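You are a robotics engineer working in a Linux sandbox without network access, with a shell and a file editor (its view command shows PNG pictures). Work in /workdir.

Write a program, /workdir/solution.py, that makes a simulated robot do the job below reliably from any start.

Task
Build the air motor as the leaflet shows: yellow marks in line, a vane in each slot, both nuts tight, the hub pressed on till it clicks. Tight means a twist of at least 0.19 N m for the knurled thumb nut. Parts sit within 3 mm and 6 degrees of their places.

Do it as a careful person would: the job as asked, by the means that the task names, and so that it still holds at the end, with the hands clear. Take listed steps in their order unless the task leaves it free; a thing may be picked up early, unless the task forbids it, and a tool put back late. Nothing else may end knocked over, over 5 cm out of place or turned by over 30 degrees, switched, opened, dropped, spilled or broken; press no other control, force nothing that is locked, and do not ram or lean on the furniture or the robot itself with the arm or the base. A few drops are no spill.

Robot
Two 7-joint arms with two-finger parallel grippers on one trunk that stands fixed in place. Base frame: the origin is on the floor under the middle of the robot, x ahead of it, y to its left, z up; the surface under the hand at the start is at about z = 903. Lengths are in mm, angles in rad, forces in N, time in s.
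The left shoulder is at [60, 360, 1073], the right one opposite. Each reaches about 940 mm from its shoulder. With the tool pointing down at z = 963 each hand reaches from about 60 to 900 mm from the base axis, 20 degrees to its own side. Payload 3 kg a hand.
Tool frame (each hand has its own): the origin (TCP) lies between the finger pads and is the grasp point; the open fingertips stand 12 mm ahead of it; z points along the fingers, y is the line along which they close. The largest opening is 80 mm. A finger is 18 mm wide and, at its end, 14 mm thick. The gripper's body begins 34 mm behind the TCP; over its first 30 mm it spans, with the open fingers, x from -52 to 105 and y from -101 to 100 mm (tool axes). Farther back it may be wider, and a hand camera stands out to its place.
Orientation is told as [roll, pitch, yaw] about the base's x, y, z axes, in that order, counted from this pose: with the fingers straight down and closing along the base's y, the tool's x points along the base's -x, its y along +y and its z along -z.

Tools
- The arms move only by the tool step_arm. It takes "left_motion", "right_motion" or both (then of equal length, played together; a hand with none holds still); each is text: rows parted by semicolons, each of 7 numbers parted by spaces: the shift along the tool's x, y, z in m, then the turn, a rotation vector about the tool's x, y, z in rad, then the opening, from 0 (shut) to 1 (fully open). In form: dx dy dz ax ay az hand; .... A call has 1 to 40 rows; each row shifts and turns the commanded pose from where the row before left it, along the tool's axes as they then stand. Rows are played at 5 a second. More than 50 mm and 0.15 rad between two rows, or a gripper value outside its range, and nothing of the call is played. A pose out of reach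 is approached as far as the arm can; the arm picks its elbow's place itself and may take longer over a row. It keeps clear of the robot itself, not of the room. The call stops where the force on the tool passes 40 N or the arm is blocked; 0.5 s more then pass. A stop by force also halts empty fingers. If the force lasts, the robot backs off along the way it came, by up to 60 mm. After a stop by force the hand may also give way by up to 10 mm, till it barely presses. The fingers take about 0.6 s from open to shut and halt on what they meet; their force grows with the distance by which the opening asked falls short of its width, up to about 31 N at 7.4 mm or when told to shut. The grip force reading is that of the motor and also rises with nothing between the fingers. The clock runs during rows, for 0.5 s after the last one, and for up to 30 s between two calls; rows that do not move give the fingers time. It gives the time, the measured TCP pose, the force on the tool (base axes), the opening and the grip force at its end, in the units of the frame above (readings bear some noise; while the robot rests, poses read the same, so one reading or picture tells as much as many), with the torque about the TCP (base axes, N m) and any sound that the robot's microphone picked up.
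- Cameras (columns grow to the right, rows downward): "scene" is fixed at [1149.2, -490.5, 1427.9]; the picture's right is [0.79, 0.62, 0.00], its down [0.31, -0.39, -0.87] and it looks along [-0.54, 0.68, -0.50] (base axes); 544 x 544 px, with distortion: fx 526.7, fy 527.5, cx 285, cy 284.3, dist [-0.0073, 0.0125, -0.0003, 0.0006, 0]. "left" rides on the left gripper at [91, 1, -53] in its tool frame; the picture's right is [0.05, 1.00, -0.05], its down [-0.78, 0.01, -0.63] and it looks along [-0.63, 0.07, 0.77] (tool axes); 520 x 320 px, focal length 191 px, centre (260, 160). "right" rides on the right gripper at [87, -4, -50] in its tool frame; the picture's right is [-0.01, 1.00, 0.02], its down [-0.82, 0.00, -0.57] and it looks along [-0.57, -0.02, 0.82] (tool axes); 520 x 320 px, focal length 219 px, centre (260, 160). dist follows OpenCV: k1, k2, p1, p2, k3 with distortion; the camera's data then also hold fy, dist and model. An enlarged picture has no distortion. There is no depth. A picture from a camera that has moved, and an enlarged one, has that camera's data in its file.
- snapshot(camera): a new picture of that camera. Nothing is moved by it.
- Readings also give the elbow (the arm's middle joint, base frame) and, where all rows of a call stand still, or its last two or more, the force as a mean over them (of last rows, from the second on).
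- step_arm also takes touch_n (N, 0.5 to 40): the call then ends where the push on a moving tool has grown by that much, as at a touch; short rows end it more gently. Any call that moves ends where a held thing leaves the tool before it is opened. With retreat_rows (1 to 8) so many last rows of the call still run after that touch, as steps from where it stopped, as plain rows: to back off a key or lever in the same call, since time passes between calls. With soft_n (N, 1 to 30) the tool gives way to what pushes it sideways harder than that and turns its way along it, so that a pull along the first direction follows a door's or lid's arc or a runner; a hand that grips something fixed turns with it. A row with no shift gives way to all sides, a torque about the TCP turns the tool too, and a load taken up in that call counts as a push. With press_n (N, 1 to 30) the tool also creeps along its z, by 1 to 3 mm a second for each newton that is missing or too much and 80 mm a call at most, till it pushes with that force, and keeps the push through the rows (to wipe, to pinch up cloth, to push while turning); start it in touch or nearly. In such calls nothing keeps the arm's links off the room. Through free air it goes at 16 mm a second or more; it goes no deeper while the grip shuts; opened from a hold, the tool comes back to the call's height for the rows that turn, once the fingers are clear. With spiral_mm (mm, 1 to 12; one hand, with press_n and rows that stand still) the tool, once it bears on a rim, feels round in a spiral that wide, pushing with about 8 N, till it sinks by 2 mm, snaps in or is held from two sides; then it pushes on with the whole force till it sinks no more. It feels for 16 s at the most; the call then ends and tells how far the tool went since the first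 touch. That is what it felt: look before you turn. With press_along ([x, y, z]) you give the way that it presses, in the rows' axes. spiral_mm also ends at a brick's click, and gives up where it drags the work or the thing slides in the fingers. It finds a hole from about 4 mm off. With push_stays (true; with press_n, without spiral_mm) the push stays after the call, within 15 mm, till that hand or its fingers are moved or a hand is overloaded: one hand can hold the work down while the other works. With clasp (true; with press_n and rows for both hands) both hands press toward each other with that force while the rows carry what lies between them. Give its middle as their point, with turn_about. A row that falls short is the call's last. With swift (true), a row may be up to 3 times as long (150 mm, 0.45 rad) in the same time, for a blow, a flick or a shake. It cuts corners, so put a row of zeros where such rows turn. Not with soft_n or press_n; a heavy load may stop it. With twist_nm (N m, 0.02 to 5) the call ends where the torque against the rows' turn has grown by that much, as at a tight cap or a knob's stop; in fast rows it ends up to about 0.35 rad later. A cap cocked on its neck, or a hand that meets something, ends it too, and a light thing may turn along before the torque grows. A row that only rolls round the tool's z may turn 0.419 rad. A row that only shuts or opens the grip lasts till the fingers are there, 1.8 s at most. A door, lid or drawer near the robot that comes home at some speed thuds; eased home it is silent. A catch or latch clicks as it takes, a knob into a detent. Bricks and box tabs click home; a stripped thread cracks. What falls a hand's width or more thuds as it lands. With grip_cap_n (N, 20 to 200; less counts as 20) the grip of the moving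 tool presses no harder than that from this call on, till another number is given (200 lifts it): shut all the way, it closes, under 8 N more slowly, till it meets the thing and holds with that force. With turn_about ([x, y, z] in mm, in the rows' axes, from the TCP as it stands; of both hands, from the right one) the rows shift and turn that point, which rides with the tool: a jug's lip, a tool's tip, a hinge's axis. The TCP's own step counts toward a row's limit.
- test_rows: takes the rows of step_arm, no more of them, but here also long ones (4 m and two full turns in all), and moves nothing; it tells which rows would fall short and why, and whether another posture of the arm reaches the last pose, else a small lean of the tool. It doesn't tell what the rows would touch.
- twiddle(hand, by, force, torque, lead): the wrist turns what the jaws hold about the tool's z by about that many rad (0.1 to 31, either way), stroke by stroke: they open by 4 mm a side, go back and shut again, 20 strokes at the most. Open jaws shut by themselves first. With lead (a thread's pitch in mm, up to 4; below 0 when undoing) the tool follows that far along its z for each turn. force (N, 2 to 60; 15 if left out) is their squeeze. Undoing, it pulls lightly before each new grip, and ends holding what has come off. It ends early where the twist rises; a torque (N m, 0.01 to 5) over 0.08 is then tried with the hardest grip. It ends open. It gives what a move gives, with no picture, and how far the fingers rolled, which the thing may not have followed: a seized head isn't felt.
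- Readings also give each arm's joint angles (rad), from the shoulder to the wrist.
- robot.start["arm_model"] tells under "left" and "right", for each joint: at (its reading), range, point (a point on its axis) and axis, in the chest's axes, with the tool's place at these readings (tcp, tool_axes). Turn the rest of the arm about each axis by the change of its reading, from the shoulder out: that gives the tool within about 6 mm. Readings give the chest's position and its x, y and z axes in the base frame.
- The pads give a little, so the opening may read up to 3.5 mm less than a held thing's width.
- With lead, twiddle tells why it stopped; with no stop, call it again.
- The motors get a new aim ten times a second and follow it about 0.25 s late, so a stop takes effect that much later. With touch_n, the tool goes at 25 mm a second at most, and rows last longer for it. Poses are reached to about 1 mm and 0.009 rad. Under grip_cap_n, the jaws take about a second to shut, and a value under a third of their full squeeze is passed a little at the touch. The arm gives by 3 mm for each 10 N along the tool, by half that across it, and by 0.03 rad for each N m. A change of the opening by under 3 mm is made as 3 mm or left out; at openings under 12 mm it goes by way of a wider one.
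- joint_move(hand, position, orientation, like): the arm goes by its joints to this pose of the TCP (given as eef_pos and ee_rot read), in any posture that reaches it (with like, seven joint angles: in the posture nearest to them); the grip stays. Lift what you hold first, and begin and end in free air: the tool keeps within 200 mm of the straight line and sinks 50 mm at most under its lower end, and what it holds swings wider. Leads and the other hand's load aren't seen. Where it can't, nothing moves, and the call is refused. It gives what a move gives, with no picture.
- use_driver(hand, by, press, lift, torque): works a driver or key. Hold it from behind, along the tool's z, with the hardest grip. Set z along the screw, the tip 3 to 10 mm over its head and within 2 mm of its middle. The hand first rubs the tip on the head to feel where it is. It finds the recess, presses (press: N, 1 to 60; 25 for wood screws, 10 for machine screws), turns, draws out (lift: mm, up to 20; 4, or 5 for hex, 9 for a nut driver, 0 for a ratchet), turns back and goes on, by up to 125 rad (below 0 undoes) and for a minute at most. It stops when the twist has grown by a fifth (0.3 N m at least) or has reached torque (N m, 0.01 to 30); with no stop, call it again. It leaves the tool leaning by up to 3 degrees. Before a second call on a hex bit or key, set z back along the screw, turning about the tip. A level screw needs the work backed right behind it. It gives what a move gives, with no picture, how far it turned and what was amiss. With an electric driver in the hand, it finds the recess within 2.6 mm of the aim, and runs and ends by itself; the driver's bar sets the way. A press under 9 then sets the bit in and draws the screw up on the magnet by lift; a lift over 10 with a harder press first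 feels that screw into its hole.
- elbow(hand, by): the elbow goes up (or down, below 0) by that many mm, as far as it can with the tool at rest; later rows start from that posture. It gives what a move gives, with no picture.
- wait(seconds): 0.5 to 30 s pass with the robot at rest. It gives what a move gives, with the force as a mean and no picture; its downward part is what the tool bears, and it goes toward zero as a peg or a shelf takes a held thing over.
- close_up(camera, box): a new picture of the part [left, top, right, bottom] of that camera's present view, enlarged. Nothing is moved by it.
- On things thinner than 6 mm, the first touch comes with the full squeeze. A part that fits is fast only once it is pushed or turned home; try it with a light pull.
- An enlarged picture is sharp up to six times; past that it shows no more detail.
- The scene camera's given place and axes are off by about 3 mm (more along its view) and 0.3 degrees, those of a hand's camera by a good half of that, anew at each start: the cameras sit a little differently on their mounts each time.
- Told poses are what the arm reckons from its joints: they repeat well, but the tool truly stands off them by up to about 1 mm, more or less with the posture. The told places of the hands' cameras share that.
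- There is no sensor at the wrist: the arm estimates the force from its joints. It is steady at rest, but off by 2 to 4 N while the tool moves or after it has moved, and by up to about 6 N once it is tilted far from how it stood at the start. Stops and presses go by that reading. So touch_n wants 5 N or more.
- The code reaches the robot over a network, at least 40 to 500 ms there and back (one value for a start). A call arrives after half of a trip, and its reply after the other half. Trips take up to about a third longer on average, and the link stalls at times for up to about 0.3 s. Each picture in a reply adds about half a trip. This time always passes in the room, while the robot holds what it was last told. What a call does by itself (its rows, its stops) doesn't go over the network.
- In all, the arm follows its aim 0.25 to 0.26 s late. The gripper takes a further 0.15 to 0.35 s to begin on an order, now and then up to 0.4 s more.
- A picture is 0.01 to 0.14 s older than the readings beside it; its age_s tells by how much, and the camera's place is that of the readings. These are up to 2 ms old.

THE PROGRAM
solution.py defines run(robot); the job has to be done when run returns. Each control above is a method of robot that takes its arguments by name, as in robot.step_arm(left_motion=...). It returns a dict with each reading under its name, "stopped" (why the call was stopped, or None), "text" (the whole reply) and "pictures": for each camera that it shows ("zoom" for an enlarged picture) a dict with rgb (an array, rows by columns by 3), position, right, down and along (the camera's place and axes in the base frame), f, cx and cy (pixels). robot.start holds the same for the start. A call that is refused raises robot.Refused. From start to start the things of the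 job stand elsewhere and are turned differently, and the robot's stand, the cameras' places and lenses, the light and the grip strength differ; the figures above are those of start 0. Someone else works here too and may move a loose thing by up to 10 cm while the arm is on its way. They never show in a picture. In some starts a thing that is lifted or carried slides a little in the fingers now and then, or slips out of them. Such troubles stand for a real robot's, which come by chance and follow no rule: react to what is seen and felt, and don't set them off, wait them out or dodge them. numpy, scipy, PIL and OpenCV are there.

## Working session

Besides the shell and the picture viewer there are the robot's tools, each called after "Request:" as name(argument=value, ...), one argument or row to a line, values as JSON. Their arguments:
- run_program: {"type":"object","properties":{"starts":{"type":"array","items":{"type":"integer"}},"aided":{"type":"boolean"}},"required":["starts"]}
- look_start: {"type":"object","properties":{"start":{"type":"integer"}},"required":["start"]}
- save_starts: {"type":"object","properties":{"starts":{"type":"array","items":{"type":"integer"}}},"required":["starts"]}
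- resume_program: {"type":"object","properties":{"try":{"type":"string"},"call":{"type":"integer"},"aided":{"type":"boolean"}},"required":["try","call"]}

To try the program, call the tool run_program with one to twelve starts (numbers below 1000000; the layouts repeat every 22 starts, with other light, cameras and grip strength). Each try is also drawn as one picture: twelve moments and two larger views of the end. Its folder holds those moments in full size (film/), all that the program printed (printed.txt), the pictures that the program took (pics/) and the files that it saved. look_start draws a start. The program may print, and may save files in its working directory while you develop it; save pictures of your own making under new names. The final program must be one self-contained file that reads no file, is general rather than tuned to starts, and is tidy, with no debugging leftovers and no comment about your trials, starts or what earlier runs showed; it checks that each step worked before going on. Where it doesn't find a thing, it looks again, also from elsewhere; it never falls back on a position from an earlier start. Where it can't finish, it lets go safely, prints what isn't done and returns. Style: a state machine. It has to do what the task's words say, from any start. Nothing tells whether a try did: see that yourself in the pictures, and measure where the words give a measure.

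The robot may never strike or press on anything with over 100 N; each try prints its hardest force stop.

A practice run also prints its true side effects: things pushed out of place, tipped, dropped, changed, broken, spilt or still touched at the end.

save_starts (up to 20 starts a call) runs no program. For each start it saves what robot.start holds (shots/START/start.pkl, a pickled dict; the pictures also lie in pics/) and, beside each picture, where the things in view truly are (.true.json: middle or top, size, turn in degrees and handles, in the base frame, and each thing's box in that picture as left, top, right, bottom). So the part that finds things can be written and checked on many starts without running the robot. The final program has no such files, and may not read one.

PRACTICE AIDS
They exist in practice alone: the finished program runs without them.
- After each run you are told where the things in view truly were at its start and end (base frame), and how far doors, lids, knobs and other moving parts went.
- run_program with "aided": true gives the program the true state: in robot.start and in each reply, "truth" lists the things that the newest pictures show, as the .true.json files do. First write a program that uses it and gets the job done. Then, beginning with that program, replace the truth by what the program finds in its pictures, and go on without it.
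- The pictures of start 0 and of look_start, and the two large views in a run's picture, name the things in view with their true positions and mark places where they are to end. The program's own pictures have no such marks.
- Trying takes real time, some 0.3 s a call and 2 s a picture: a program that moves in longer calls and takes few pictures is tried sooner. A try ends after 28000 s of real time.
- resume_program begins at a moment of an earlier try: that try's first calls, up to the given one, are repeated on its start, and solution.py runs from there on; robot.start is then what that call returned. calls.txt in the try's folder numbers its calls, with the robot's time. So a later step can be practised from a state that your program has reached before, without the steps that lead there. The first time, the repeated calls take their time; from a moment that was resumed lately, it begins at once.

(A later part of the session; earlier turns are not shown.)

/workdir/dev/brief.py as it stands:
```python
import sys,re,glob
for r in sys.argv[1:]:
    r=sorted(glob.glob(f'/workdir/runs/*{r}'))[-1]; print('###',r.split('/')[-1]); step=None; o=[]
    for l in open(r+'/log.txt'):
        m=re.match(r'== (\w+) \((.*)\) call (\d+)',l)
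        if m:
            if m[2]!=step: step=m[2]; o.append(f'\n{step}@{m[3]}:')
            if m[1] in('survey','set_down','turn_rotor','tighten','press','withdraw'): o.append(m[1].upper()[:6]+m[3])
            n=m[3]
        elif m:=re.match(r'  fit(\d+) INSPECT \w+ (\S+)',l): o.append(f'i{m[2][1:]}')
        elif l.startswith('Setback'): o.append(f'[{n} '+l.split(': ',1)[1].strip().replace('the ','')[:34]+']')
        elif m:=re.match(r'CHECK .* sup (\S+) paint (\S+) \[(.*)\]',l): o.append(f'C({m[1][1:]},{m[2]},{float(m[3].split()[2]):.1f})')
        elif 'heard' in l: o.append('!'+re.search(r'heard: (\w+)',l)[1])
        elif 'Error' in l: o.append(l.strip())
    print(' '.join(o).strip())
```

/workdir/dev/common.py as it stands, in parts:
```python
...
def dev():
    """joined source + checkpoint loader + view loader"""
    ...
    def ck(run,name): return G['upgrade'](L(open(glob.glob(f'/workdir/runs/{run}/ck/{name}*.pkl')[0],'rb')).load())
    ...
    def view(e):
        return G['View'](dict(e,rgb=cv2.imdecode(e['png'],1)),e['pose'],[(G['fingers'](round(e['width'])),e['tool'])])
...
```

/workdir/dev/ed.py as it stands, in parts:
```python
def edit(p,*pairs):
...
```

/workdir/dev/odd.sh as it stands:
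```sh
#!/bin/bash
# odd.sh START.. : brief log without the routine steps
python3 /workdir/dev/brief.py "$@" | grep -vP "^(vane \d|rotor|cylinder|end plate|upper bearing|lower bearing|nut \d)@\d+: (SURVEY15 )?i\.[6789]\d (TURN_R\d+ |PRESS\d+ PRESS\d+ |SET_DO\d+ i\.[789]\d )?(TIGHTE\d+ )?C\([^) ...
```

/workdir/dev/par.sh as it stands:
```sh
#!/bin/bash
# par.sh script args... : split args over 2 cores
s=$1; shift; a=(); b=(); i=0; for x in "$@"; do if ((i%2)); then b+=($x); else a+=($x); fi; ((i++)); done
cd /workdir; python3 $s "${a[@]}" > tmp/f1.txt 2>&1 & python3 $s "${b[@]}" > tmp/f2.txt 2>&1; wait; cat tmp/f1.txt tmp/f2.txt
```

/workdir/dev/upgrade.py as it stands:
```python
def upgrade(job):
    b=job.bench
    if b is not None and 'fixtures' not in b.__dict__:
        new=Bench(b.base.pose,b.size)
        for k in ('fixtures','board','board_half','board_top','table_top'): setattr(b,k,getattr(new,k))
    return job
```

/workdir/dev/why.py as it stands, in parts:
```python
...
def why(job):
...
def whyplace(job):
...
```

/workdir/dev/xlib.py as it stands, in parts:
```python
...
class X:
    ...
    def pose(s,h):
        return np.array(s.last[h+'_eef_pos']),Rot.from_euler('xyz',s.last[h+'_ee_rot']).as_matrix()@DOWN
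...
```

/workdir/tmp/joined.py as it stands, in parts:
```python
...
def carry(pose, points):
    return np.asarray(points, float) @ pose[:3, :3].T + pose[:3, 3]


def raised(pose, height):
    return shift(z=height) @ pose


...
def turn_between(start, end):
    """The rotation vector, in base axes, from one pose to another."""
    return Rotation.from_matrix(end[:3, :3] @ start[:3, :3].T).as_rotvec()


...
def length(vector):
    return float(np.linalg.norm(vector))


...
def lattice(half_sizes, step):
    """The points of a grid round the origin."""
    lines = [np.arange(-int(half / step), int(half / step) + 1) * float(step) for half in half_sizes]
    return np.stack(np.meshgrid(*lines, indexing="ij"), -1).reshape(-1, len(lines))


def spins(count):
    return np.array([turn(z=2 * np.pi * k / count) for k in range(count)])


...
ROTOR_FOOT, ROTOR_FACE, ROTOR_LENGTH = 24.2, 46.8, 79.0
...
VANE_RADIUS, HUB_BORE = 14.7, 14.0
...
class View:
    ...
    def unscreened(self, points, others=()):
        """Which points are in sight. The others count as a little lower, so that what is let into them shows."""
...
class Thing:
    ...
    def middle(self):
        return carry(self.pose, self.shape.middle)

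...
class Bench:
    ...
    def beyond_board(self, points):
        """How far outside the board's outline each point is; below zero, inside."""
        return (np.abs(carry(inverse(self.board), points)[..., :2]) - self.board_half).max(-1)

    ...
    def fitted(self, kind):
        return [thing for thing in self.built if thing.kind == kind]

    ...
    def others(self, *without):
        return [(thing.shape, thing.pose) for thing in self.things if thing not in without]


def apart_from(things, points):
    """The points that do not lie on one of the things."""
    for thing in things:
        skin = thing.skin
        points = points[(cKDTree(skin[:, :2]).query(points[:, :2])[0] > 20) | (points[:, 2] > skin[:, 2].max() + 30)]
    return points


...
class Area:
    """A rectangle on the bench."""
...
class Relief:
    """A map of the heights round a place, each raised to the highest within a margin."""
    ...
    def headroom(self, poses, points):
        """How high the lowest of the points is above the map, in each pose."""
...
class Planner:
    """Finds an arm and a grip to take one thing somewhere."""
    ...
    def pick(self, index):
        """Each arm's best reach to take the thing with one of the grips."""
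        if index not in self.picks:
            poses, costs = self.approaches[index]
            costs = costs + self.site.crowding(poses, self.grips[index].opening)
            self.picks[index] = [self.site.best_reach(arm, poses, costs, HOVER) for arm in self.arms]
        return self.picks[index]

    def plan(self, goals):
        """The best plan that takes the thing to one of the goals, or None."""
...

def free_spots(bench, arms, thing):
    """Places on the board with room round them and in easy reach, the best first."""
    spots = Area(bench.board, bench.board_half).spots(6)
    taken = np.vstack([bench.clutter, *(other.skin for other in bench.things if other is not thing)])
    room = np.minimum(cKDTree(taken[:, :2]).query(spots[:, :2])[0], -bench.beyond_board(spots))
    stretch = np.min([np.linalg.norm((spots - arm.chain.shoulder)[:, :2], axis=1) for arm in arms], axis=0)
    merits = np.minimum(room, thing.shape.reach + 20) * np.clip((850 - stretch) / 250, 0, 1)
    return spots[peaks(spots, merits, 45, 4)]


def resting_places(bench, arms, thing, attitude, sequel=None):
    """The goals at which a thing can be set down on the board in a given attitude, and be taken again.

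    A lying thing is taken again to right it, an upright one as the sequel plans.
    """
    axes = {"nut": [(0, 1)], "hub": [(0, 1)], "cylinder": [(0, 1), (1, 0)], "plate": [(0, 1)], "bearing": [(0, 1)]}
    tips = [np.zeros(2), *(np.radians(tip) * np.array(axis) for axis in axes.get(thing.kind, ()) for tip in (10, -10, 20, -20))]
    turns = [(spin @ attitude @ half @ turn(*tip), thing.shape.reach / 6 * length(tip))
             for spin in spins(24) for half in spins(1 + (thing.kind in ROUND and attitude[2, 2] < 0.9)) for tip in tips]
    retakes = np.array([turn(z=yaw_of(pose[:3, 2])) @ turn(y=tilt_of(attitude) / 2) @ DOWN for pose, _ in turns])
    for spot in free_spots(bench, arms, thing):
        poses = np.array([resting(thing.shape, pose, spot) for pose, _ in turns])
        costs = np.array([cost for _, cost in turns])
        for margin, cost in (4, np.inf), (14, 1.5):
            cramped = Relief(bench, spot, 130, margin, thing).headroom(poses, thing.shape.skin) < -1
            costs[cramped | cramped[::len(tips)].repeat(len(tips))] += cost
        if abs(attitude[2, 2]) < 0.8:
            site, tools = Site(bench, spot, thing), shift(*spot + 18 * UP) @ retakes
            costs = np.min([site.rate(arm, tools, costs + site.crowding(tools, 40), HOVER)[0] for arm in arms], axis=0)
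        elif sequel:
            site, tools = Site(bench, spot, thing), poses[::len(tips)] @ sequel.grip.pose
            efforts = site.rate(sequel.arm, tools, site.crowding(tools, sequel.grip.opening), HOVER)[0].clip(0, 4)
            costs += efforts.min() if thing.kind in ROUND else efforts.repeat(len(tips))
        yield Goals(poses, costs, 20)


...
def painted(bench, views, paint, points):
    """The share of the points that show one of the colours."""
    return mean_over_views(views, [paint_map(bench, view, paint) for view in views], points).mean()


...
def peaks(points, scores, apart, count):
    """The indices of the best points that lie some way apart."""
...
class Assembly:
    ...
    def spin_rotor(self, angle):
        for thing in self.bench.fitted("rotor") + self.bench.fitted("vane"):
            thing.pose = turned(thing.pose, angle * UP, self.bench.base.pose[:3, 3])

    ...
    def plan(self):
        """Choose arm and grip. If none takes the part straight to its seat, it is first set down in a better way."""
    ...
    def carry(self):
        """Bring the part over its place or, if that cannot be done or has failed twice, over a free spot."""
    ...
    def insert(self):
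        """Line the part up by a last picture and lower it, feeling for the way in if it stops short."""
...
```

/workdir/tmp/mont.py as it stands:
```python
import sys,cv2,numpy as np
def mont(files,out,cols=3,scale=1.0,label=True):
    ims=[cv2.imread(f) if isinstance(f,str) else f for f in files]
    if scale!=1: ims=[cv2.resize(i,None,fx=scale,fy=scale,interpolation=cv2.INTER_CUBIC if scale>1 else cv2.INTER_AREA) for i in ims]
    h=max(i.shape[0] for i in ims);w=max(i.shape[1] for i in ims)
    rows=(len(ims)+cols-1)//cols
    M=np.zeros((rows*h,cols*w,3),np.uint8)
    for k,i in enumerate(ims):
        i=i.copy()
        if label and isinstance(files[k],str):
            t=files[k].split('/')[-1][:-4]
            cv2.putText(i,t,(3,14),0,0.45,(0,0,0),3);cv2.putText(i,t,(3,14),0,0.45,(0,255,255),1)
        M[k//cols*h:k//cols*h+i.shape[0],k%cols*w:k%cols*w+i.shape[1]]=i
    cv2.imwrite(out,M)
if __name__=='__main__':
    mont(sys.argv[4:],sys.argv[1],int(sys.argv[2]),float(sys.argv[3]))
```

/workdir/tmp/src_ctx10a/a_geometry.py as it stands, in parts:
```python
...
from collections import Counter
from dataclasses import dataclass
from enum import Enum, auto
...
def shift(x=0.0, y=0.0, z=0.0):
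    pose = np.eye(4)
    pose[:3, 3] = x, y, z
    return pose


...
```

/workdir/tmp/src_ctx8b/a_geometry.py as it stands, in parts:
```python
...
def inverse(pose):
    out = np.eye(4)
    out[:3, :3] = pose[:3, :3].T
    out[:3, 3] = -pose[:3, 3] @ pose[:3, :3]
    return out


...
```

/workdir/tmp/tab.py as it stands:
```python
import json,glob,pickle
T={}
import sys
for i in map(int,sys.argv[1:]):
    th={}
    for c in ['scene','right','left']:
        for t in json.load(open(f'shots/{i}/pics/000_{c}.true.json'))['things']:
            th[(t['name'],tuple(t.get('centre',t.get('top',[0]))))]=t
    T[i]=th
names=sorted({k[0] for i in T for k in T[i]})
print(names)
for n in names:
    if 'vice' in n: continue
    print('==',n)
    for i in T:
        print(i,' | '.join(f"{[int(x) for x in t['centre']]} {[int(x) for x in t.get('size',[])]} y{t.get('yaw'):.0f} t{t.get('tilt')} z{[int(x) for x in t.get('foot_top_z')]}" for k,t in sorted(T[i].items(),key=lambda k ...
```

```bash
cd /workdir && cat dev/ed.py | head -30 && python3 - <<'E'
import sys; sys.path.insert(0,'dev')
from ed import edit
edit('h_',('''        self.spin_rotor(turn_between(before, found.pose)[2])
        return''','''        self.spin_rotor(turn_between(before, found.pose)[2])
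        self.spin_rotor(np.pi / 2 * slots_astray(bench, view))
        return'''))
edit('g_',('''def resting(shape, attitude, point):''','''def slots_astray(bench, view):
    """By how many slots the fitted vanes stand further on than they are thought to."""
    shown, filled = [], []
    for slot in bench.fitted("rotor")[0].pose @ spins(4):
        top = carry(slot, (lattice((2, 0.5, 0), 0.5) + (VANE_RADIUS + 1, 0, ROTOR_FACE)) * bench.size)
        shown.append((painted(bench, [view], "vane", top) - 0.05) * view.unscreened(top, bench.others()).all())
        filled.append(any(length((vane.middle - top.mean(0))[:2]) < 8 for vane in bench.fitted("vane")))
    return max(range(4), key=lambda count: np.roll(filled, count) @ shown)


def resting(shape, attitude, point):'''))
E
cat dev/cktest.py dev/why.py; WHY=1 python3 dev/cktest.py 2269:113_plan 2>&1 | cut -c1-200 | head -40; ls runs/037_start2269/fits | tail -3; python3 tmp/tab.py 3
```

```text
def edit(p,*pairs):
    import glob
    p=glob.glob('/workdir/src/'+p+'*')[0] if '/' not in p else p
    s=open(p).read()
    for a,b in pairs:
        if isinstance(a,tuple):
            assert s.count(a[0])==1,(p,a[0],s.count(a[0]))
            i=s.index(a[0]); j=s.index(a[1],i+1) if a[1] else len(s); s=s[:i]+b+s[j:]
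        else:
            assert s.count(a)==1,(p,a,s.count(a)); s=s.replace(a,b)
    open(p,'w').write(s)
from common import *
G=dev(); globals().update(G); cv2.setNumThreads(1)
src=open('/workdir/dev/droptest.py').read(); exec(src[src.index('def attempt'):src.index('def advance')])
src=open('/workdir/dev/why.py').read(); exec(src[src.index('def why(job'):src.index("if __name__")])
for a in sys.argv[1:]:
    r,c=a.split(':'); job=ck('*'+r,c); t=time.time()
    if os.environ.get('WHY'): why(job)
    print(a,job.step.name,'>'.join(attempt(job,job.thing,np.random.default_rng(0))),f'{time.time()-t:.0f}s')
from plantest import *
def upto(n,kind,which=None):
    job=world(n); b=job.bench
    while job.step.kind!=kind:
        th=b.likeliest(job.step.kind)[0]; th.pose=min(job.seats(),key=lambda s:s[1])[0]; b.leads.remove(th); b.built.append(th); job.todo.pop(0)
    job.thing=max(b.likeliest(kind),key=lambda t:tilt_of(t.pose)); return job
def why(job):
    b,thing=job.bench,job.thing
    print(' ',thing.kind,thing.middle,'axis',thing.pose[:3,2],'x',thing.pose[:3,0],'dist',[round(length((thing.middle-a.chain.shoulder)[:2])) for a in job.arms])
    pl=Planner(b,job.arms,thing); rows=[]
    for g,(P,c) in zip(pl.grips,pl.approaches):
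        k=np.isfinite(slant_cost(P)); P,c=P[k],c[k]
        if not len(P): continue
        sh={"fingers":fingers(g.opening),"palm":PALM,"wrist":WRIST}
        H=np.array([rel.headroom(P,sh[part].skin)-below for part,rel,below,cost in pl.site.tests[:4]]).T
        lack=np.maximum(-H,0).sum(1)
        for a in job.arms:
            if length((thing.middle-a.chain.shoulder)[:2])>1000: continue
            r=pl.site.best_reach(a,P,np.where(lack<25,lack,np.inf),HOVER)
            if np.isfinite(r.cost): rows.append((r.cost,f"{a.name[0]} lack {r.cost:.1f} wr/palm/fing/clut{H[r.index].round(1)} w{g.width:.0f} d{g.depth} at{carry(g.pose,(0,0,g.depth)).round()} skew{np.degrees(g.skew):.0f} roll{np.degrees(c[r.index]/5):.0f} z{r.pose[:3,2]} x{r.pose[:3,0]}"))
    for r in sorted(rows)[:4]: print('  ',r[1])
    for a in job.arms:
        d=unit((thing.middle-a.chain.shoulder)*[1,1,0]); L=np.arange(0,80,5)
        P=np.array([turned(shift(*thing.middle+35*UP)@turn(z=yaw_of(d))@DOWN,np.cross(d,UP)*np.radians(l)) for l in L])
        print('  ',a.name,'dir',d[:2],'leans',L[a.chain.postures(P)[1]])
def whyplace(job):
    b,thing=job.bench,job.thing; G=job.goals(); pl=Planner(b,job.arms,thing); site=Site(b,G.poses[0,:3,3],thing); rows=[]
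    print('  seat',G.poses[0,:3,3],[round(length((G.poses[0,:3,3]-a.chain.shoulder)[:2])) for a in job.arms])
    for i,g in enumerate(pl.grips):
        P=G.poses@g.pose; P=P[np.isfinite(slant_cost(P,G.steepest))]
        if not len(P) or g.skew: continue
        sh={"fingers":fingers(g.release),"palm":PALM,"wrist":WRIST}
        H=np.array([rel.headroom(P,sh[part].skin)-below for part,rel,below,cost in site.tests[:4]]).T
        lack=np.maximum(-H,0).sum(1)
        for a,pk in zip(job.arms,pl.pick(i)):
            r=site.best_reach(a,P,np.where(lack<25,lack,np.inf),G.rise)
            if np.isfinite(r.cost): rows.append((r.cost+20*np.isinf(pk.cost),f"{a.name[0]} place lack {r.cost:.1f} {H[r.index].round(1)} pick {pk.cost:.1f} d{g.depth} at{carry(g.pose,(0,0,g.depth)).round()} z{r.pose[:3,2]} x{r.pose[:3,0]}"))
    rows.sort()
    for r in rows[:3]+[r for r in rows if 'inf' in r[1]][:2]: print('  ',r[1])
if __name__=='__main__':
    for a in sys.argv[1:]:
        n,k=a.split(':'); print(a); j=upto(int(n),k); why(j); os.environ.get('PLACE') and whyplace(j)
  cylinder [811.51 349.91 928.11] axis [0. 0. 1.] x [-0.97 -0.24  0.  ] dist [752, 1034]
   l lack 0.0 wr/palm/fing/clut[72.2 49.5 24.  47.5] w31 d1.0 at[34.  2. 37.] skew0 roll4 z[-0.05  0.5  -0.87] x[-0.2   0.84  0.5 ]
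   l lack 0.0 wr/palm/fing/clut[65.9 43.1 17.6 41.1] w30 d2.0 at[34.  2. 30.] skew0 roll4 z[-0.05  0.5  -0.87] x[-0.2   0.84  0.5 ]
   l lack 0.0 wr/palm/fing/clut[41.3 40.5 24.2 47.5] w31 d1.0 at[34.  2. 37.] skew0 roll4 z[-0.08  0.6  -0.79] x[-0.19  0.77  0.61]
   l lack 0.0 wr/palm/fing/clut[19.4 30.4 23.  44.8] w31 d1.0 at[34.  2. 37.] skew0 roll8 z[-0.03  0.71 -0.7 ] x[-0.17  0.69  0.71]
   left dir [ 1.   -0.01] leans [ 0  5 10 15 20 25 30 35 40 45 50 55]
   right dir [0.73 0.69] leans []
2269:113_plan cylinder NONE 3s
031.jpg
032.jpg
033.jpg
['ball bearing', 'knurled thumb nut', 'motor end plate', 'motor kit board', 'motor leaflet', 'orange drive hub', 'red motor cylinder', 'rotor vane', 'slotted rotor', 'vice jaw', 'vice screw bar']
== ball bearing
3 [662, 247, 919] [26, 26, 8] y-78 t0 z[915, 923] | [648, 312, 919] [26, 26, 8] y-78 t0 z[915, 923]
== knurled thumb nut
3 [749, -102, 916] [22, 22, 15] y71 t0 z[909, 924] | [666, 118, 916] [22, 22, 15] y-50 t0 z[909, 924]
== motor end plate
3 [852, -40, 922] [98, 53, 12] y101 t0 z[916, 928]
== motor kit board
3 [760, 142, 908] [528, 226, 22] y-78 t0 z[897, 919]
== motor leaflet
3 [644, 621, 1030] [420, 193, 265] y-79 t0 z[897, 1163]
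== orange drive hub
3 [895, 15, 919] [21, 21, 28] y-22 t90 z[909, 929]
== red motor cylinder
3 [811, 350, 928] [98, 53, 38] y-166 t0 z[909, 946]
== rotor vane
3 [683, 67, 927] [12, 4, 37] y86 t0 z[909, 945] | [705, 106, 927] [12, 4, 37] y95 t0 z[909, 945] | [675, 169, 927] [12, 4, 37] y102 t0 z[909, 945] | [664, 208, 927] [12, 4, 37] y119 t0 z[909, 945]
== slotted rotor
3 [702, 354, 946] [37, 37, 74] y-46 t0 z[909, 983]
```

```bash
cd /workdir && cat > tmp/t.py <<'E'
import sys; sys.path.insert(0,'/workdir/dev')
from common import *
G=dev(); globals().update(G); cv2.setNumThreads(1)
src=open('/workdir/dev/why.py').read(); exec(src[src.index('def why(job'):src.index("if __name__")])
job=ck('037_start2269','113_plan'); b=job.bench; thing=job.thing
whyplace(job)
pl=Planner(b,job.arms,thing)
for i,g in enumerate(pl.grips):
    p=pl.pick(i)
    if np.isfinite(p[0].cost): print(i,round(g.width),g.depth,carry(g.pose,(0,0,g.depth)).round(),round(g.skew,2),round(g.cost,1),round(p[0].cost,1),p[0].pose[:3,2])
print(free_spots(b,job.arms,thing), b.base.pose[:3,3])
goals=job.goals()
sequel = Planner(b, job.arms, Thing(thing.kind, thing.shape, raised(goals.poses[0], 10))).plan(goals)
print('sequel',sequel and (sequel.cost,sequel.arm.name))
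for pls in resting_places(b,job.arms,thing,np.eye(4),sequel): print(np.isfinite(pls.costs).sum(),pls.costs.min(), pl.plan(pls) and 1)
for t in b.things: print(t.kind,t.middle.round(),round(t.merit,2),end='; ')
E
python3 tmp/t.py | cut -c1-700
```

```text
  seat [787.66 147.61 940.11] [758, 888]
   l place lack 0.0 [93.2 18.3 54.5 63. ] pick inf d8.0 at[ 0.  0. 34.] z[ 0.05 -0.25 -0.97] x[-0.19  0.95 -0.26]
   l place lack 0.0 [90.3 15.4 51.6 60.1] pick inf d5.0 at[ 0.  0. 34.] z[ 0.05 -0.25 -0.97] x[-0.19  0.95 -0.26]
   l place lack 0.0 [84.9 10.  46.3 54.7] pick inf d4.0 at[ 0.  0. 29.] z[ 0.05 -0.25 -0.97] x[-0.19  0.95 -0.26]
   l place lack 0.0 [93.2 18.3 54.5 63. ] pick inf d8.0 at[ 0.  0. 34.] z[ 0.05 -0.25 -0.97] x[-0.19  0.95 -0.26]
   l place lack 0.0 [90.3 15.4 51.6 60.1] pick inf d5.0 at[ 0.  0. 34.] z[ 0.05 -0.25 -0.97] x[-0.19  0.95 -0.26]
236 30 2.0 [34.  2. 30.] 0.0 2.5 1.7 [-0.05  0.5  -0.87]
257 31 1.0 [34.  2. 37.] 0.0 3.0 1.7 [-0.05  0.5  -0.87]
258 31 1.0 [34.  2. 37.] 0.0 3.0 1.7 [-0.08  0.6  -0.79]
259 31 1.0 [34.  2. 37.] 0.0 3.0 2.0 [-0.17  0.68 -0.71]
260 31 1.0 [34.  2. 37.] 0.0 3.0 6.5 [-0.19  0.77 -0.61]
274 31 1.0 [-34.   2.  37.] 0.0 3.2 3.4 [ 0.04  0.72 -0.69]
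275 31 1.0 [-34.   2.  37.] 0.0 3.2 10.9 [ 0.02  0.8  -0.6 ]
[[706.02 345.1  909.33]
 [661.27 354.33 909.33]
 [688.64 280.31 909.33]
 [698.25 233.28 909.33]] [787.66 147.61 909.99]
sequel (np.float64(0.2507889409075452), 'left')
0 inf None
0 inf None
0 inf None
0 inf None
fixtures [787. 147. 924.] 1.0; base [788. 148. 957.] 1.0; bearing [788. 148. 936.] 1.0; rotor [788. 148. 970.] 1.0; cylinder [812. 350. 928.] 1.0; plate [852. -39. 924.] 0.89; bearing [648. 312. 919.] 0.84; hub [892.  15. 923.] 0.49; vane [683.  68. 928.] 0.7; vane [675. 169. 929.] 0.68; vane [664. 208. 928.] 0.66; vane [704. 106. 926.] 0.59; nut [667. 118. 918.] 0.83; nut [ 750. -101.  916.] 0.73; 
```

```bash
cd /workdir && ls runs/037_start2269/film | tail -3; python3 tmp/mont.py tmp/m.png 2 1.0 $(ls runs/037_start2269/film/* | tail -1) runs/037_start2269/fits/033.jpg
```

```text
09_309s.png
10_368s.png
11_412s.png
```

View /workdir/tmp/m.png

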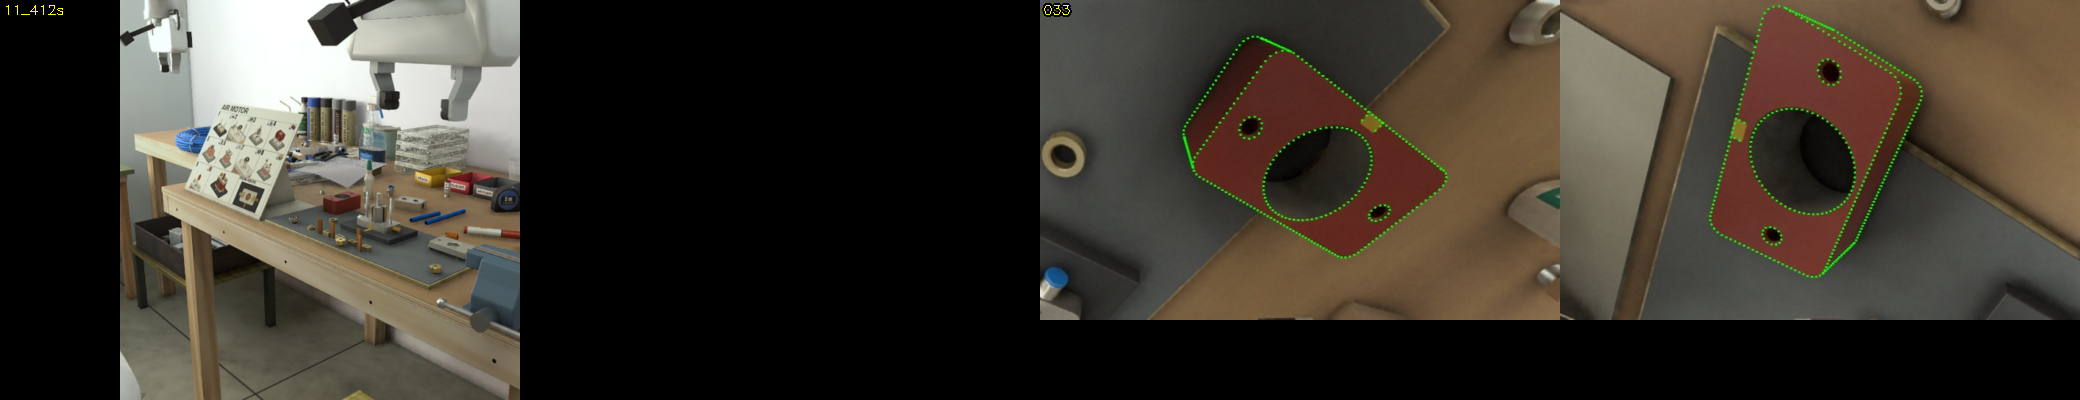

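```bash
cd /workdir && cat > dev/mapdraw.py <<'E'
def mapdraw(job,spots=(),S=1.6):
    b=job.bench; inv=inverse(b.board); im=np.full((int(340*S),int(700*S),3),255,np.uint8)
    def px(P): q=carry(inv,np.asarray(P).reshape(-1,3)); return np.c_[(q[:,0]+350)*S,(190-q[:,1])*S].astype(int)
    cv2.polylines(im,[px(carry(b.board,np.array([[1,1,0],[1,-1,0],[-1,-1,0],[-1,1,0]])*[*b.board_half,0]))],True,(0,0,0))
    for p in px(b.tall): cv2.circle(im,tuple(map(int,p)),1,(200,120,0),-1)
    for p in px(b.smudges): cv2.circle(im,tuple(map(int,p)),1,(0,160,255),-1)
    for t in b.things:
        for p in px(t.skin): cv2.circle(im,tuple(map(int,p)),1,(0,0,255) if t is job.thing else (90,90,90),-1)
    for p in (px(spots) if len(spots) else ()): cv2.circle(im,tuple(map(int,p)),5,(0,200,0),2)
    return im
E
cat > tmp/t.py <<'E'
import sys; sys.path.insert(0,'/workdir/dev')
from common import *
G=dev(); globals().update(G); cv2.setNumThreads(1)
exec(open('dev/mapdraw.py').read())
job=ck('037_start2269','113_plan'); b=job.bench; thing=job.thing
cv2.imwrite('tmp/m.png',mapdraw(job,free_spots(b,job.arms,thing),1.3))
E
python3 tmp/t.py
```

```text
(no output)
```

View /workdir/tmp/m.png

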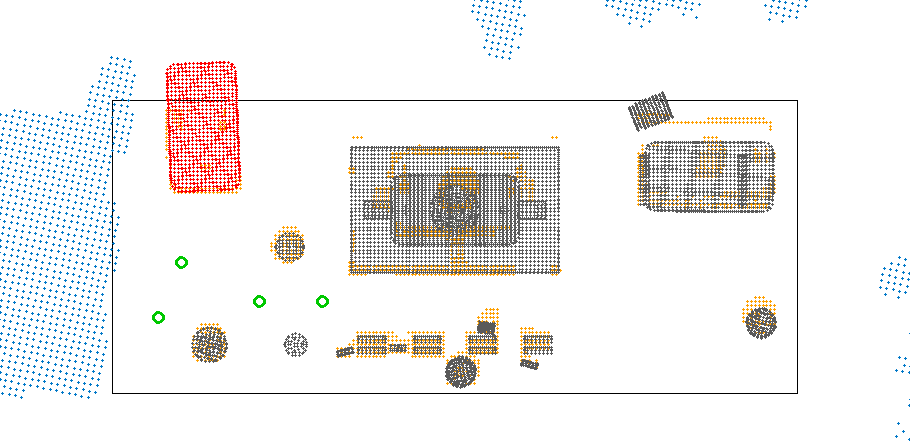

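```bash
cd /workdir && cat > tmp/t.py <<'E'
import sys; sys.path.insert(0,'/workdir/dev')
from common import *
G=dev(); globals().update(G); cv2.setNumThreads(1)
job=ck('037_start2269','113_plan'); b=job.bench; thing=job.thing
for spot in free_spots(b,job.arms,thing):
    poses=np.array([resting(thing.shape,p,spot) for p in spins(24)])
    print(carry(inverse(b.board),spot),Relief(b,spot,130,4,thing).headroom(poses,thing.shape.skin).round())
print(b.size, carry(inverse(b.board),thing.middle))
E
python3 tmp/t.py
```

```text
[-210.  -12.    0.] [ -14.  -14.  -14.  -14. -196. -186. -171. -196. -186. -171.   -3.   -3.  -14.  -14.  -14.  -14. -196. -186. -171. -196. -186. -171.   -3.   -3.]
[-228.  -54.    0.] [ -14.  -14. -171. -171. -171. -171. -171. -151. -141. -121.  -96.  -46.  -14.  -14. -171. -171. -171. -171. -171. -151. -141. -121.  -96.  -46.]
[-150.  -42.    0.] [-14. -14. -10. -10. -10. -10. -14. -14. -14. -14. -14. -14. -14. -14. -10. -10. -10. -10. -14. -14. -14. -14. -14. -14.]
[-102.  -42.    0.] [-37. -37. -37. -37. -37. -37. -37. -16. -16. -16. -16. -37. -37. -37. -37. -37. -37. -37. -37. -16. -16. -16. -16. -37.]
0.9412292731491048 [-193.6    92.32   18.77]
```

```bash
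cd /workdir && head -20 src/a_geometry.py && python3 - <<'E'
import sys; sys.path.insert(0,'dev')
from ed import edit
edit('f_',(('def free_spots','def resting_places'),'''def free_spots(bench, arms, thing, attitude):
    """Places on the board with room for a thing and in easy reach, the best first."""
    spots = Area(bench.board, bench.board_half).spots(6)
    taken = np.vstack([bench.clutter, *(other.skin for other in bench.things if other is not thing)])
    room = np.minimum(cKDTree(taken[:, :2]).query(spots[:, :2])[0], -bench.beyond_board(spots))
    stretch = np.min([np.linalg.norm((spots - arm.chain.shoulder)[:, :2], axis=1) for arm in arms], axis=0)
    relief, places = Relief(bench, bench.board[:3, 3], 400, 6.0, thing), np.array([shift(*spot) for spot in spots])
    skin = carry(resting(thing.shape, attitude, np.zeros(3)), thing.shape.skin[::3])
    fitting = np.mean([relief.headroom(places @ spin, skin) > -1 for spin in spins(24)[:12]], axis=0)
    merits = np.minimum(room, thing.shape.reach + 20) * np.clip((850 - stretch) / 250, 0, 1) * np.sqrt(fitting)
    return spots[peaks(spots, merits, 45, 4)]


'''),
('''    for spot in free_spots(bench, arms, thing):
''','''    bench = copy(bench)
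    bench.smudges = apart_from([thing], bench.smudges)
    for spot in free_spots(bench, arms, thing, attitude):
'''))
edit('a_',('from dataclasses','from copy import copy\nfrom dataclasses'))
E
cat > tmp/t.py <<'E'
import sys; sys.path.insert(0,'/workdir/dev')
from common import *
G=dev(); globals().update(G); cv2.setNumThreads(1)
job=ck('037_start2269','113_plan'); b=job.bench; thing=job.thing
pl=Planner(b,job.arms,thing)
goals=job.goals()
sequel = Planner(b, job.arms, Thing(thing.kind, thing.shape, raised(goals.poses[0], 10))).plan(goals)
t=time.time(); free_spots(b,job.arms,thing,np.eye(4)); print(time.time()-t)
for pls in resting_places(b,job.arms,thing,np.eye(4),sequel):
    p=pl.plan(pls); print(carry(inverse(b.board),pls.poses[0,:3,3]),np.isfinite(pls.costs).sum(),pls.costs.min(), p and p.cost)
E
python3 tmp/t.py; python3 dev/cktest.py 2269:113_plan; cat dev/droptest.py; cat dev/plantest.py
```

```text
import itertools
from collections import Counter
from dataclasses import dataclass
from enum import Enum, auto
from functools import lru_cache

import cv2
import numpy as np
from numpy.linalg import inv as inverse
from scipy import ndimage
from scipy.spatial import cKDTree
from scipy.spatial.transform import Rotation

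# ---------------------------------------------------------------- poses

UP = np.array([0.0, 0.0, 1.0])


def shift(x=0.0, y=0.0, z=0.0):
    pose = np.eye(4)
0.2677292823791504
[-198.   18.    0.] 216 4.0 9.661622718769793
[-180.   60.   -0.] 216 4.0 9.55118502425405
[156. -48.  -0.] 216 0.08963645233839387 5.2526436539668495
[-138.   78.    0.] 196 1.69238349628502 9.434645987751333
2269:113_plan cylinder t0:l5(w30s0)>t0:l0 4s
from plantest import *
def attempt(job,th,rng,most=5):
    b=job.bench; o=[]; job.thing=th
    for k in range(most+1):
        try:
            st=job.plan()
            if st is State.TURN_ROTOR:
                e=min(job.seats(),key=lambda e:e[1]); job.spin_rotor(wrapped(yaw_of(b.base.pose[:3,1])-yaw_of(e[0][:3,0]))); continue
            if st is not State.GRASP: return o+['SEAT']
        except Setback: return o+['NONE']
        p=job.way; o.append(f"t{np.degrees(tilt_of(th.pose)):.0f}:{p.arm.name[0]}{p.cost:.0f}"+f"(w{p.grip.width:.0f}s{np.degrees(p.grip.skew):.0f})"*int(p.grip.cost>=2))
        held=shift(*rng.normal(0,[.6,.2,.6]))@turn(*rng.normal(0,.012,3))@inverse(p.grip.pose)
        re,_=plan_delivery(b,p.arm,th,held,p.grip.release,p.goals)
        if np.isinf(re.cost): return o+['BAD']
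        if p.goals.on_motor: return o
        th.pose=p.goals.poses[re.index]; th.pose=settled(b,th)
    return o+['LOOP']
def advance(job):
    b=job.bench; th=b.likeliest(job.step.kind)[0]; th.pose=min(job.seats(),key=lambda s:s[1])[0]; b.leads.remove(th); b.built.append(th); job.todo.pop(0)
def dropped(seed):
    rng=np.random.default_rng(seed); job=world(seed%22); b=job.bench
    kinds=os.environ.get('KINDS')
    while True:
        k=rng.integers(12)
        if not kinds or STEPS[k].kind in kinds: break
    for _ in range(k): advance(job)
    th=b.likeliest(job.step.kind)[0]; a=th.middle; c=b.base.pose[:3,3]
    while True:
        p=a+(c-a)*rng.uniform(0,1)+rng.normal(0,30,3)
        A=attitudes_of(th.kind); A=turn(z=rng.uniform(0,6.28))@A[rng.integers(len(A))]
        P=resting(th.shape,A,p*[1,1,0]); rel=Relief(b,p,130,0.9,th); sk=carry(P,th.shape.skin)
        h=rel.under(sk)[:,2]; low=sk[:,2]<1.5; z=np.median(h[low])
        if (h-sk[:,2]).max()<z+0.5 and np.mean(h[low]>z-1)>0.8 and b.beyond_board(p)<40: break
    th.pose=raised(P,z); return job,th,rng
if __name__=='__main__':
    for seed in map(int,sys.argv[1:]):
        job,th,rng=dropped(seed); t=time.time(); at=carry(inverse(job.bench.base.pose),th.middle).round().astype(int)
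        o=attempt(job,th,rng)
        if o[-1].isupper() or len(o)>3 or os.environ.get('ALL'): print(seed,f'L{seed%22}',job.step.name,at,'>'.join(o),f'{time.time()-t:.0f}s',flush=True)
from common import *
G=load('*'); globals().update(G); cv2.setNumThreads(1)
rng=np.random.default_rng(int(os.environ.get('SEED',0)))
class R: pass
def world(n):
    T=truth_of(n); r=R(); r.start=pickle.load(open(f'/workdir/shots/{n}/start.pkl','rb'))
    job=Assembly(r); f=f'/workdir/tmp/stock{n}.pkl'; leads=[]; dz=0
    if os.path.exists(f):
        S=pickle.load(open(f,'rb')); b=Bench(S['pose'],float(os.environ.get('SIZE',S['size']))); c=S['clutter']; low=c[:,2]<b.board_top+4
        b.tall,b.smudges=c[~low],c[low]; leads=[Thing(k,b.shapes[k],p) for k,p,m in S['leads']]; dz=b.board_top-T['base'][2]
    else:
        b=Bench(shift(*T['base'])@turn(z=T['yaw']),float(os.environ.get('SIZE',T['s']))); b.smudges=carry(b.at(-55,-105,3),lattice((155,10,0),4))
    job.bench=b
    for t in T['things']:
        c=np.array(t['centre'])+[0,0,dz]
        m=[l for l in leads if l.kind==t['kind'] and length(l.middle-c)<6 and abs(np.degrees(tilt_of(l.pose))-t['tilt'])<15]
        S=b.shapes[t['kind']]; yaw=np.radians(t['yaw']) if t['tilt']<20 else rng.uniform(0,6.28)
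        A=m[0].pose if m and t['tilt']>3 else turn(z=yaw)@turn(y=np.radians(t['tilt']))
        c[2]=b.board_top+(c[2]-b.board_top)*b.size/T['s']
        b.leads.append(Thing(t['kind'],S,placed(A,c-A[:3,:3]@S.middle)))
    if leads and 'cloud' in pickle.load(open(f,'rb')): b.tall=tall_bodies(b,pickle.load(open(f,'rb'))['cloud'])
    return job
if __name__=='__main__':
  for n in (map(int,sys.argv[1:]) if sys.argv[1:] else range(22)):
    job=world(n); b=job.bench; out=[];t0=time.time()
    while job.todo:
        st=job.step; o=[]
        th=b.likeliest(st.kind)[0]; p=None
        for k in range(4*(st.kind in os.environ.get('KINDS',st.kind))):
            th=job.thing=min(b.likeliest(st.kind),key=lambda l:l.refusals)
            try:
                if job.plan() is State.TURN_ROTOR:
                    e=min(job.seats(),key=lambda e:e[1])
                    job.spin_rotor(wrapped(yaw_of(b.base.pose[:3,1])-yaw_of(e[0][:3,0]))); continue
            except Setback: o.append('NONE'); 
            if not job.way:
                if th.refusals>1 or len(b.likeliest(st.kind))<2: break
                continue
            p=job.way; o.append(f"{p.arm.name[0]}{p.cost:.1f}/{180-np.degrees(tilt_of(p.pick.pose)):.0f}"+f"(w{p.grip.width:.0f}s{np.degrees(p.grip.skew):.0f})"*int(p.grip.cost>=2))
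            held=shift(*rng.normal(0,[.6,.2,.6]))@turn(*rng.normal(0,.012,3))@inverse(p.grip.pose)
            re,_=plan_delivery(b,p.arm,th,held,p.grip.release,p.goals)
            if np.isinf(re.cost): o.append('BAD'); break
            if p.goals.on_motor: break
            th.pose=p.goals.poses[re.index]; th.pose=settled(b,th)
        if len(o)>1 or 'NONE' in o or p and p.cost>1.5: out.append(st.kind[:3]+':'+'>'.join(o))
        th.pose=min(job.seats(),key=lambda s:s[1])[0]; b.leads.remove(th)
        if st.kind=='rotor': th.pose=th.pose@turn(z=.1)
        b.built.append(th)
        job.thing=th
        if st.finish and st.kind in os.environ.get('KINDS',st.kind):
            def tr(bench,arm,goal,joints,load=None): arm.joints=joints
            Assembly.park.__globals__['travel']=tr; job.sight_motor=lambda:np.eye(4); J=[a.joints for a in job.arms]
            try:
                tool=job.hover_over(raised(th.pose,th.shape.height),*((0,28) if st.kind=='nut' else (FINGERTIP,st.straddle))); l=180-np.degrees(tilt_of(tool))
                if st.kind=='nut':
                    a,c=job.stroke(tool)
                    if c-a<2.5 or l>1: out.append(f'[nut lean{l:.0f} stroke{c-a:.1f}]')
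                elif l>1: out.append(f'[press {st.kind[:3]} {l:.0f}]')
            except Setback: out.append(f'[{st.kind} NOHOVER]')
            for a,j in zip(job.arms,J): a.joints=j
        job.todo.pop(0)
    print(n,' '.join(out),f'{time.time()-t0:.0f}s',flush=True)
```

```bash
cd /workdir && dev/odd.sh 2268 2273 2276 2277 2280 2282 2285 2286 2288 | cut -c1-330; (dev/par.sh dev/droptest.py $(seq 1000 1199) > tmp/drop.txt 2>&1 &)
```

```text
### 037_start2268
vane 3@198: i.42 i.00 i.88 TURN_R211 C(.55,0.76,-0.3) 
vane 4@235: i.00 i.18 i.45 i.14 i.45 i.89 TURN_R259 SET_DO273 i.82 C(.49,0.60,-0.6) 
hub@501: i.00 SURVEY508 i.78 SET_DO540 i.85 PRESS558 !snap C(.45,0.98,0.3) 
### 037_start2273
### 037_start2276
cylinder@108: i.82 [112 part is not where it was] i.03 SURVEY119 i.83 C(.87,0.48,0.3) 
end plate@270: i.91 [274 right arm was stopped in row 6 (ri] [280 part is not between fingers] C(.29,0.30,-3.6) C(.26,0.33,-0.3) [287 part is not in its place] SURVEY294 i.25 i.45 i.38 i.43 i.28 i.34 i.50 i.56 [348 no hand can take part] i.47 i.47 SURVEY357 i.88 C(.93,0.99,-0.8) 
### 037_start2277
cylinder@111: i.75 [115 part sits badly between fingers] [122 part sits badly between fingers] [125 part sits badly between fingers] [128 part sits badly between fingers] [131 part sits badly between fingers] i.86 C(.60,0.60,-1.0) 
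vane 2@187: i.83 TURN_R191 C(.38,0.84,4.3) PRESS214 C(.65,1.00,-0.0) 
vane 4@250: i.38 i.00 i.00 SURVEY262 i.38 i.38 i.29 i.37 i.23 i.78 TURN_R329 C(.49,0.96,-0.2) 
nut 2@469: i.03 SET_DO482 i.62 TIGHTE505 C(.59,0.96,0.0) 
hub@570: i.00 SURVEY574 i.74 SET_DO606 i.74 PRESS627 !snap C(.53,0.97,-0.5) 
### 037_start2280
nut 2@389: i.05 SET_DO403 i.75 TIGHTE426 C(.61,0.97,0.1) 
### 037_start2282
lower bearing@0: SURVEY15 i.91 [62 right arm was stopped in row 6 (ri] SURVEY71 i.10 i.33 i.10 i.05 i.11 i.07 i.94 PRESS130 PRESS133 C(.81,1.00,0.1) 
upper bearing@330: i.05 SURVEY334 i.95 PRESS370 PRESS373 C(.90,1.00,-0.2) 
nut 1@382: i.78 [386 right arm was stopped in row 5 (ri] SURVEY393 i.82 TIGHTE429 C(.76,0.95,-0.3) 
nut 2@491: i.87 [501 right arm was stopped in row 14 (r] SURVEY504 i.06 SET_DO535 i.67 TIGHTE556 C(.73,0.97,-0.1) 
hub@615: i.74 SET_DO627 i.83 SET_DO642 i.86 PRESS662 !snap C(.63,0.99,-0.6) 
### 037_start2285
rotor@88: i.88 C(.51,1.00,2.0) PRESS109 C(.69,1.00,-0.0) 
cylinder@118: i.85 C(.68,0.60,1.5) PRESS139 C(.72,0.60,0.2) 
vane 3@202: i.51 i.93 TURN_R210 SET_DO224 i.92 C(.56,0.98,-0.9) 
### 037_start2286
lower bearing@0: SURVEY15 i.32 i.93 PRESS80 PRESS83 C(.87,1.00,-0.0) 
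vane 4@216: i.26 SURVEY220 i.91 TURN_R243 SET_DO261 i.94 C(.64,0.90,-0.1) 
upper bearing@310: i.27 i.20 i.11 i.16 i.22 i.18 i.46 i.18 i.34 i.41 i.31 SURVEY357 i.24 i.02 i.01 i.00 i.96 PRESS433 PRESS436 C(.86,1.00,-0.3) 
nut 1@446: i.74 TIGHTE466 [466 right arm fell short] C(.62,0.97,0.1) 
### 037_start2288
rotor@87: i.81 [93 part is not where it was] i.00 SURVEY100 i.80 C(.69,1.00,1.6) PRESS141 C(.64,1.00,1.5) PRESS150 C(.72,1.00,1.1) 
vane 3@234: i.00 i.74 TURN_R242 C(.51,0.76,0.3) 
```

```bash
cd /workdir && for s in 2268 2269 2276 2280 2282 2286; do echo "## $s"; grep -n "STOP" runs/037_start$s/log.txt | grep -v ": touch" | cut -c1-260; done; grep -h "Setback.*stopped" runs/037_start{2276,2282}/printed.txt | cut -c1-300
```

```text
## 2268
## 2269
## 2276
## 2280
## 2282
## 2286
```

```bash
cd /workdir && cat dev/calls.sh; grep -h "Setback.*stopped\|Setback.*short" runs/037_start{2276,2282,2286}/log.txt | cut -c1-330;  dev/calls.sh 037_start2276 274 281 230; dev/calls.sh 037_start2282 62 71 230
```

```text
#!/bin/bash
# calls.sh run from to : log lines between calls
f=$(ls -d /workdir/runs/*$1 | tail -1)/log.txt
awk -v a=$2 -v b=$3 '/^  #/{n=substr($1,2)+0} /^==/{for(i=1;i<NF;i++) if($i=="call") n=$(i+1)+0} n>=a && n<=b' $f | sed -E 's/ T\[[^]]*\]//; s/ q\[[^]]*\]//; s/ +/ /g; s/ step / /; s/\{.touch_n.: /t{/; s/stopped in row/STOP/; s/\((left|right) hand\)//; s/ cpu [0-9]+//' | cut -c1-${4:-170}
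Setback in GRASP: the right arm was stopped in row 6 (right hand): the held thing left the tool; the commanded pose is now the measured one
Setback in GRASP: the right arm was stopped in row 6 (right hand): the held thing left the tool; the commanded pose is now the measured one
Setback in GRASP: the right arm was stopped in row 5 (right hand): the held thing left the tool; the commanded pose is now the measured one
Setback in CARRY: the right arm was stopped in row 14 (right hand): the held thing left the tool; the commanded pose is now the measured one
Setback in TIGHTEN: the right arm fell short
== plan (end plate) call 274
 plan 0.3s right cost 0.09 grip 0.00 at[-0. 0. 13.21] z[ 0. 0. -1.] pick 0.04 z[ 0. 0. -1.] x[-0.48 0.88 0. ]
== grasp (end plate) call 274
 #275 836s r 13r p[ 745.1 -301.4 959.3] F[0.3 0.6 1.9] w69.4 g0 
 fit087 grasp ['plate'] sup 0.94 d[-0.02 0.04 -0.06] r[0.02 0.1 0.06] at[ 745.17 -301.38 917.69] tilt 0.2
 #277 841s r 14r t{8.0} p[ 745.4 -301.2 924.7] F[0.9 0.7 1.8] w69.4 g0 
 left grasp 0.1
 #278 844s r 4r p[ 745.4 -301.3 924.8] F[1.1 0.7 1.8] w53.8 g39 
 #279 846s r 7r p[ 744.8 -301.4 958.9] F[ 0.5 -0.2 0.2] w43.5 g0 STOP 6 : the held thing left the tool; the commanded pose is now the measured one
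Setback in GRASP: the right arm was STOP 6 : the held thing left the tool; the commanded pose is now the measured one
== recover (end plate) call 279
 #280 848s r 6r p[ 744.6 -301.4 994. ] F[-0.2 1.4 0.9] w0.0 g30 
== carry (end plate) call 280
 #281 854s r 23r p[ 716.9 -114.9 1035.1] F[0.2 0.8 0. ] w0.0 g29 
Setback in CARRY: the part is not between the fingers
== recover (end plate) call 281
== plan (lower bearing) call 62
 plan 2.1s right cost 0.86 grip 0.00 at[-0. 0. 14.92] z[ 0. 0. -1.] pick 0.07 z[-0. 0. -1.] x[-0.78 -0.62 0. ]
== grasp (lower bearing) call 62
 #63 154s l 40r p[ 476.1 405.1 1278.9] F[ 1.8 -0.9 1.2] w80.0 g0 
 #64 157s l 9r p[ 401.2 449.9 1290.3] F[ 1. -0.5 0. ] w80.0 g0 
 #65 165s r 34r p[683. -25.7 976.4] F[ 0. 0.8 -0.7] w38.9 g0 
 fit005 grasp ['bearing'] sup 0.89 d[-0.4 0.05 -0.17] r[-0.14 0.12 0.03] at[682.76 -25.27 930.55] tilt 0.4
 #67 170s r 15r t{8.0} p[682.8 -24.8 941.6] F[-1.9 0.3 0.5] w38.9 g0 
 left grasp -0.0
 #68 172s r 3r p[682.9 -25. 941.3] F[-2.3 0.2 0.5] w25.6 g33 
 #69 173s r 7r p[682.5 -25.2 971.4] F[-1.7 -0.3 1.5] w0.0 g26 STOP 6 : the held thing left the tool; the commanded pose is now the measured one
Setback in GRASP: the right arm was STOP 6 : the held thing left the tool; the commanded pose is now the measured one
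== recover (lower bearing) call 69
 #70 175s r 2r p[682.5 -25.2 971.4] F[-1.7 -0.1 1.5] w10.1 g0 
 #71 177s r 6r p[ 682.6 -25.4 1006.2] F[-0.6 0.3 0.9] w10.1 g0 
== survey (lower bearing) call 71
```

```bash
cd /workdir && f(){ dev/calls.sh 037_start$1 $2 $3 330 | grep -P "^== survey|found $4|INSPECT" | grep -v "fit[0-9]* INSPECT" ; }; f 2276 294 400 plate; echo; f 2282 71 125 bearing; echo; f 2286 310 430 bearing | cut -c1-250
```

```text
== survey (end plate) call 294
 found plate 20s 0.49 [ 753. -270. 918.] t0 | 0.48 [575. 38. 931.] t93 | 0.32 [ 579. -118. 931.] t93
 found plate 1s 0.25 [ 754. -270. 918.] t0
 found plate 1s 0.45 [575. 29. 929.] t90
 found plate 2s 0.38 [ 577. -117. 929.] t95
 found plate 1s 0.43 [575. 38. 933.] t90
 found plate 1s 0.28 [641. 236. 905.] t11
 found plate 1s 0.34 [ 761. -333. 918.] t0
 found plate 1s 0.50 [570. 39. 928.] t79
 found plate 1s 0.56 [ 572. -120. 929.] t84
 found plate 1s 0.47 [ 568. -119. 923.] t94
 found plate 1s 0.47 [ 570. -120. 928.] t86
== survey (end plate) call 357
 found plate 54s 0.86 [ 744. -302. 918.] t0 | 0.78 [613. 215. 920.] t94 | 0.77 [687. 216. 921.] t94

== survey (lower bearing) call 71
 found bearing 7s 0.90 [750. 117. 922.] t87 | 0.89 [745. 117. 933.] t87 | 0.89 [730. 118. 933.] t87 | 0.88 [763. 116. 933.] t87 | 0.88 [729. 118. 922.] t87 | 0.86 [716. 118. 932.] t87
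 found bearing 0s 0.10 [745. 116. 934.] t79
 found bearing 1s 0.33 [722. 120. 923.] t86
 found bearing 0s 0.10 [750. 117. 933.] t85
 found bearing 0s 0.05 [729. 111. 919.] t72
 found bearing 0s 0.11 [717. 119. 939.] t77
 found bearing 0s 0.07 [761. 117. 921.] t75
 found bearing 1s 0.94 [682. -24. 930.] t1

 found bearing 1s 0.27 [ 717. -195. 915.] t13
 found bearing 1s 0.20 [ 683. -221. 933.] t15
 found bearing 1s 0.11 [925. 289. 909.] t16
 found bearing 1s 0.16 [643. 109. 919.] t83
 found bearing 1s 0.22 [925. 284. 912.] t87
 found bearing 1s 0.18 [886. 318. 908.] t26
 found bearing 1s 0.46 [652. -22. 926.] t84
 found bearing 1s 0.18 [888. 317. 907.] t25
 found bearing 1s 0.34 [ 960. -214. 916.] t80
 found bearing 1s 0.41 [652. 27. 925.] t72
 found bearing 1s 0.31 [645. 58. 923.] t81
== survey (upper bearing) call 357
 found bearing 15s 0.82 [644. 372. 916.] t86 | 0.81 [653. 373. 916.] t86 | 0.81 [665. 374. 916.] t86 | 0.81 [606. 378. 914.] t85 | 0.79 [626. 235. 923.] t3 | 0.78 [627. 371. 914.] t86
 found bearing 0s 0.24 [649. 373. 918.] t88
 found bearing 0s 0.02 [656. 374. 913.] t85
 found bearing 0s 0.01 [665. 376. 917.] t85
 found bearing 0s 0.00 [604. 378. 914.] t86
 found bearing 1s 0.96 [627. 235. 923.] t0
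```

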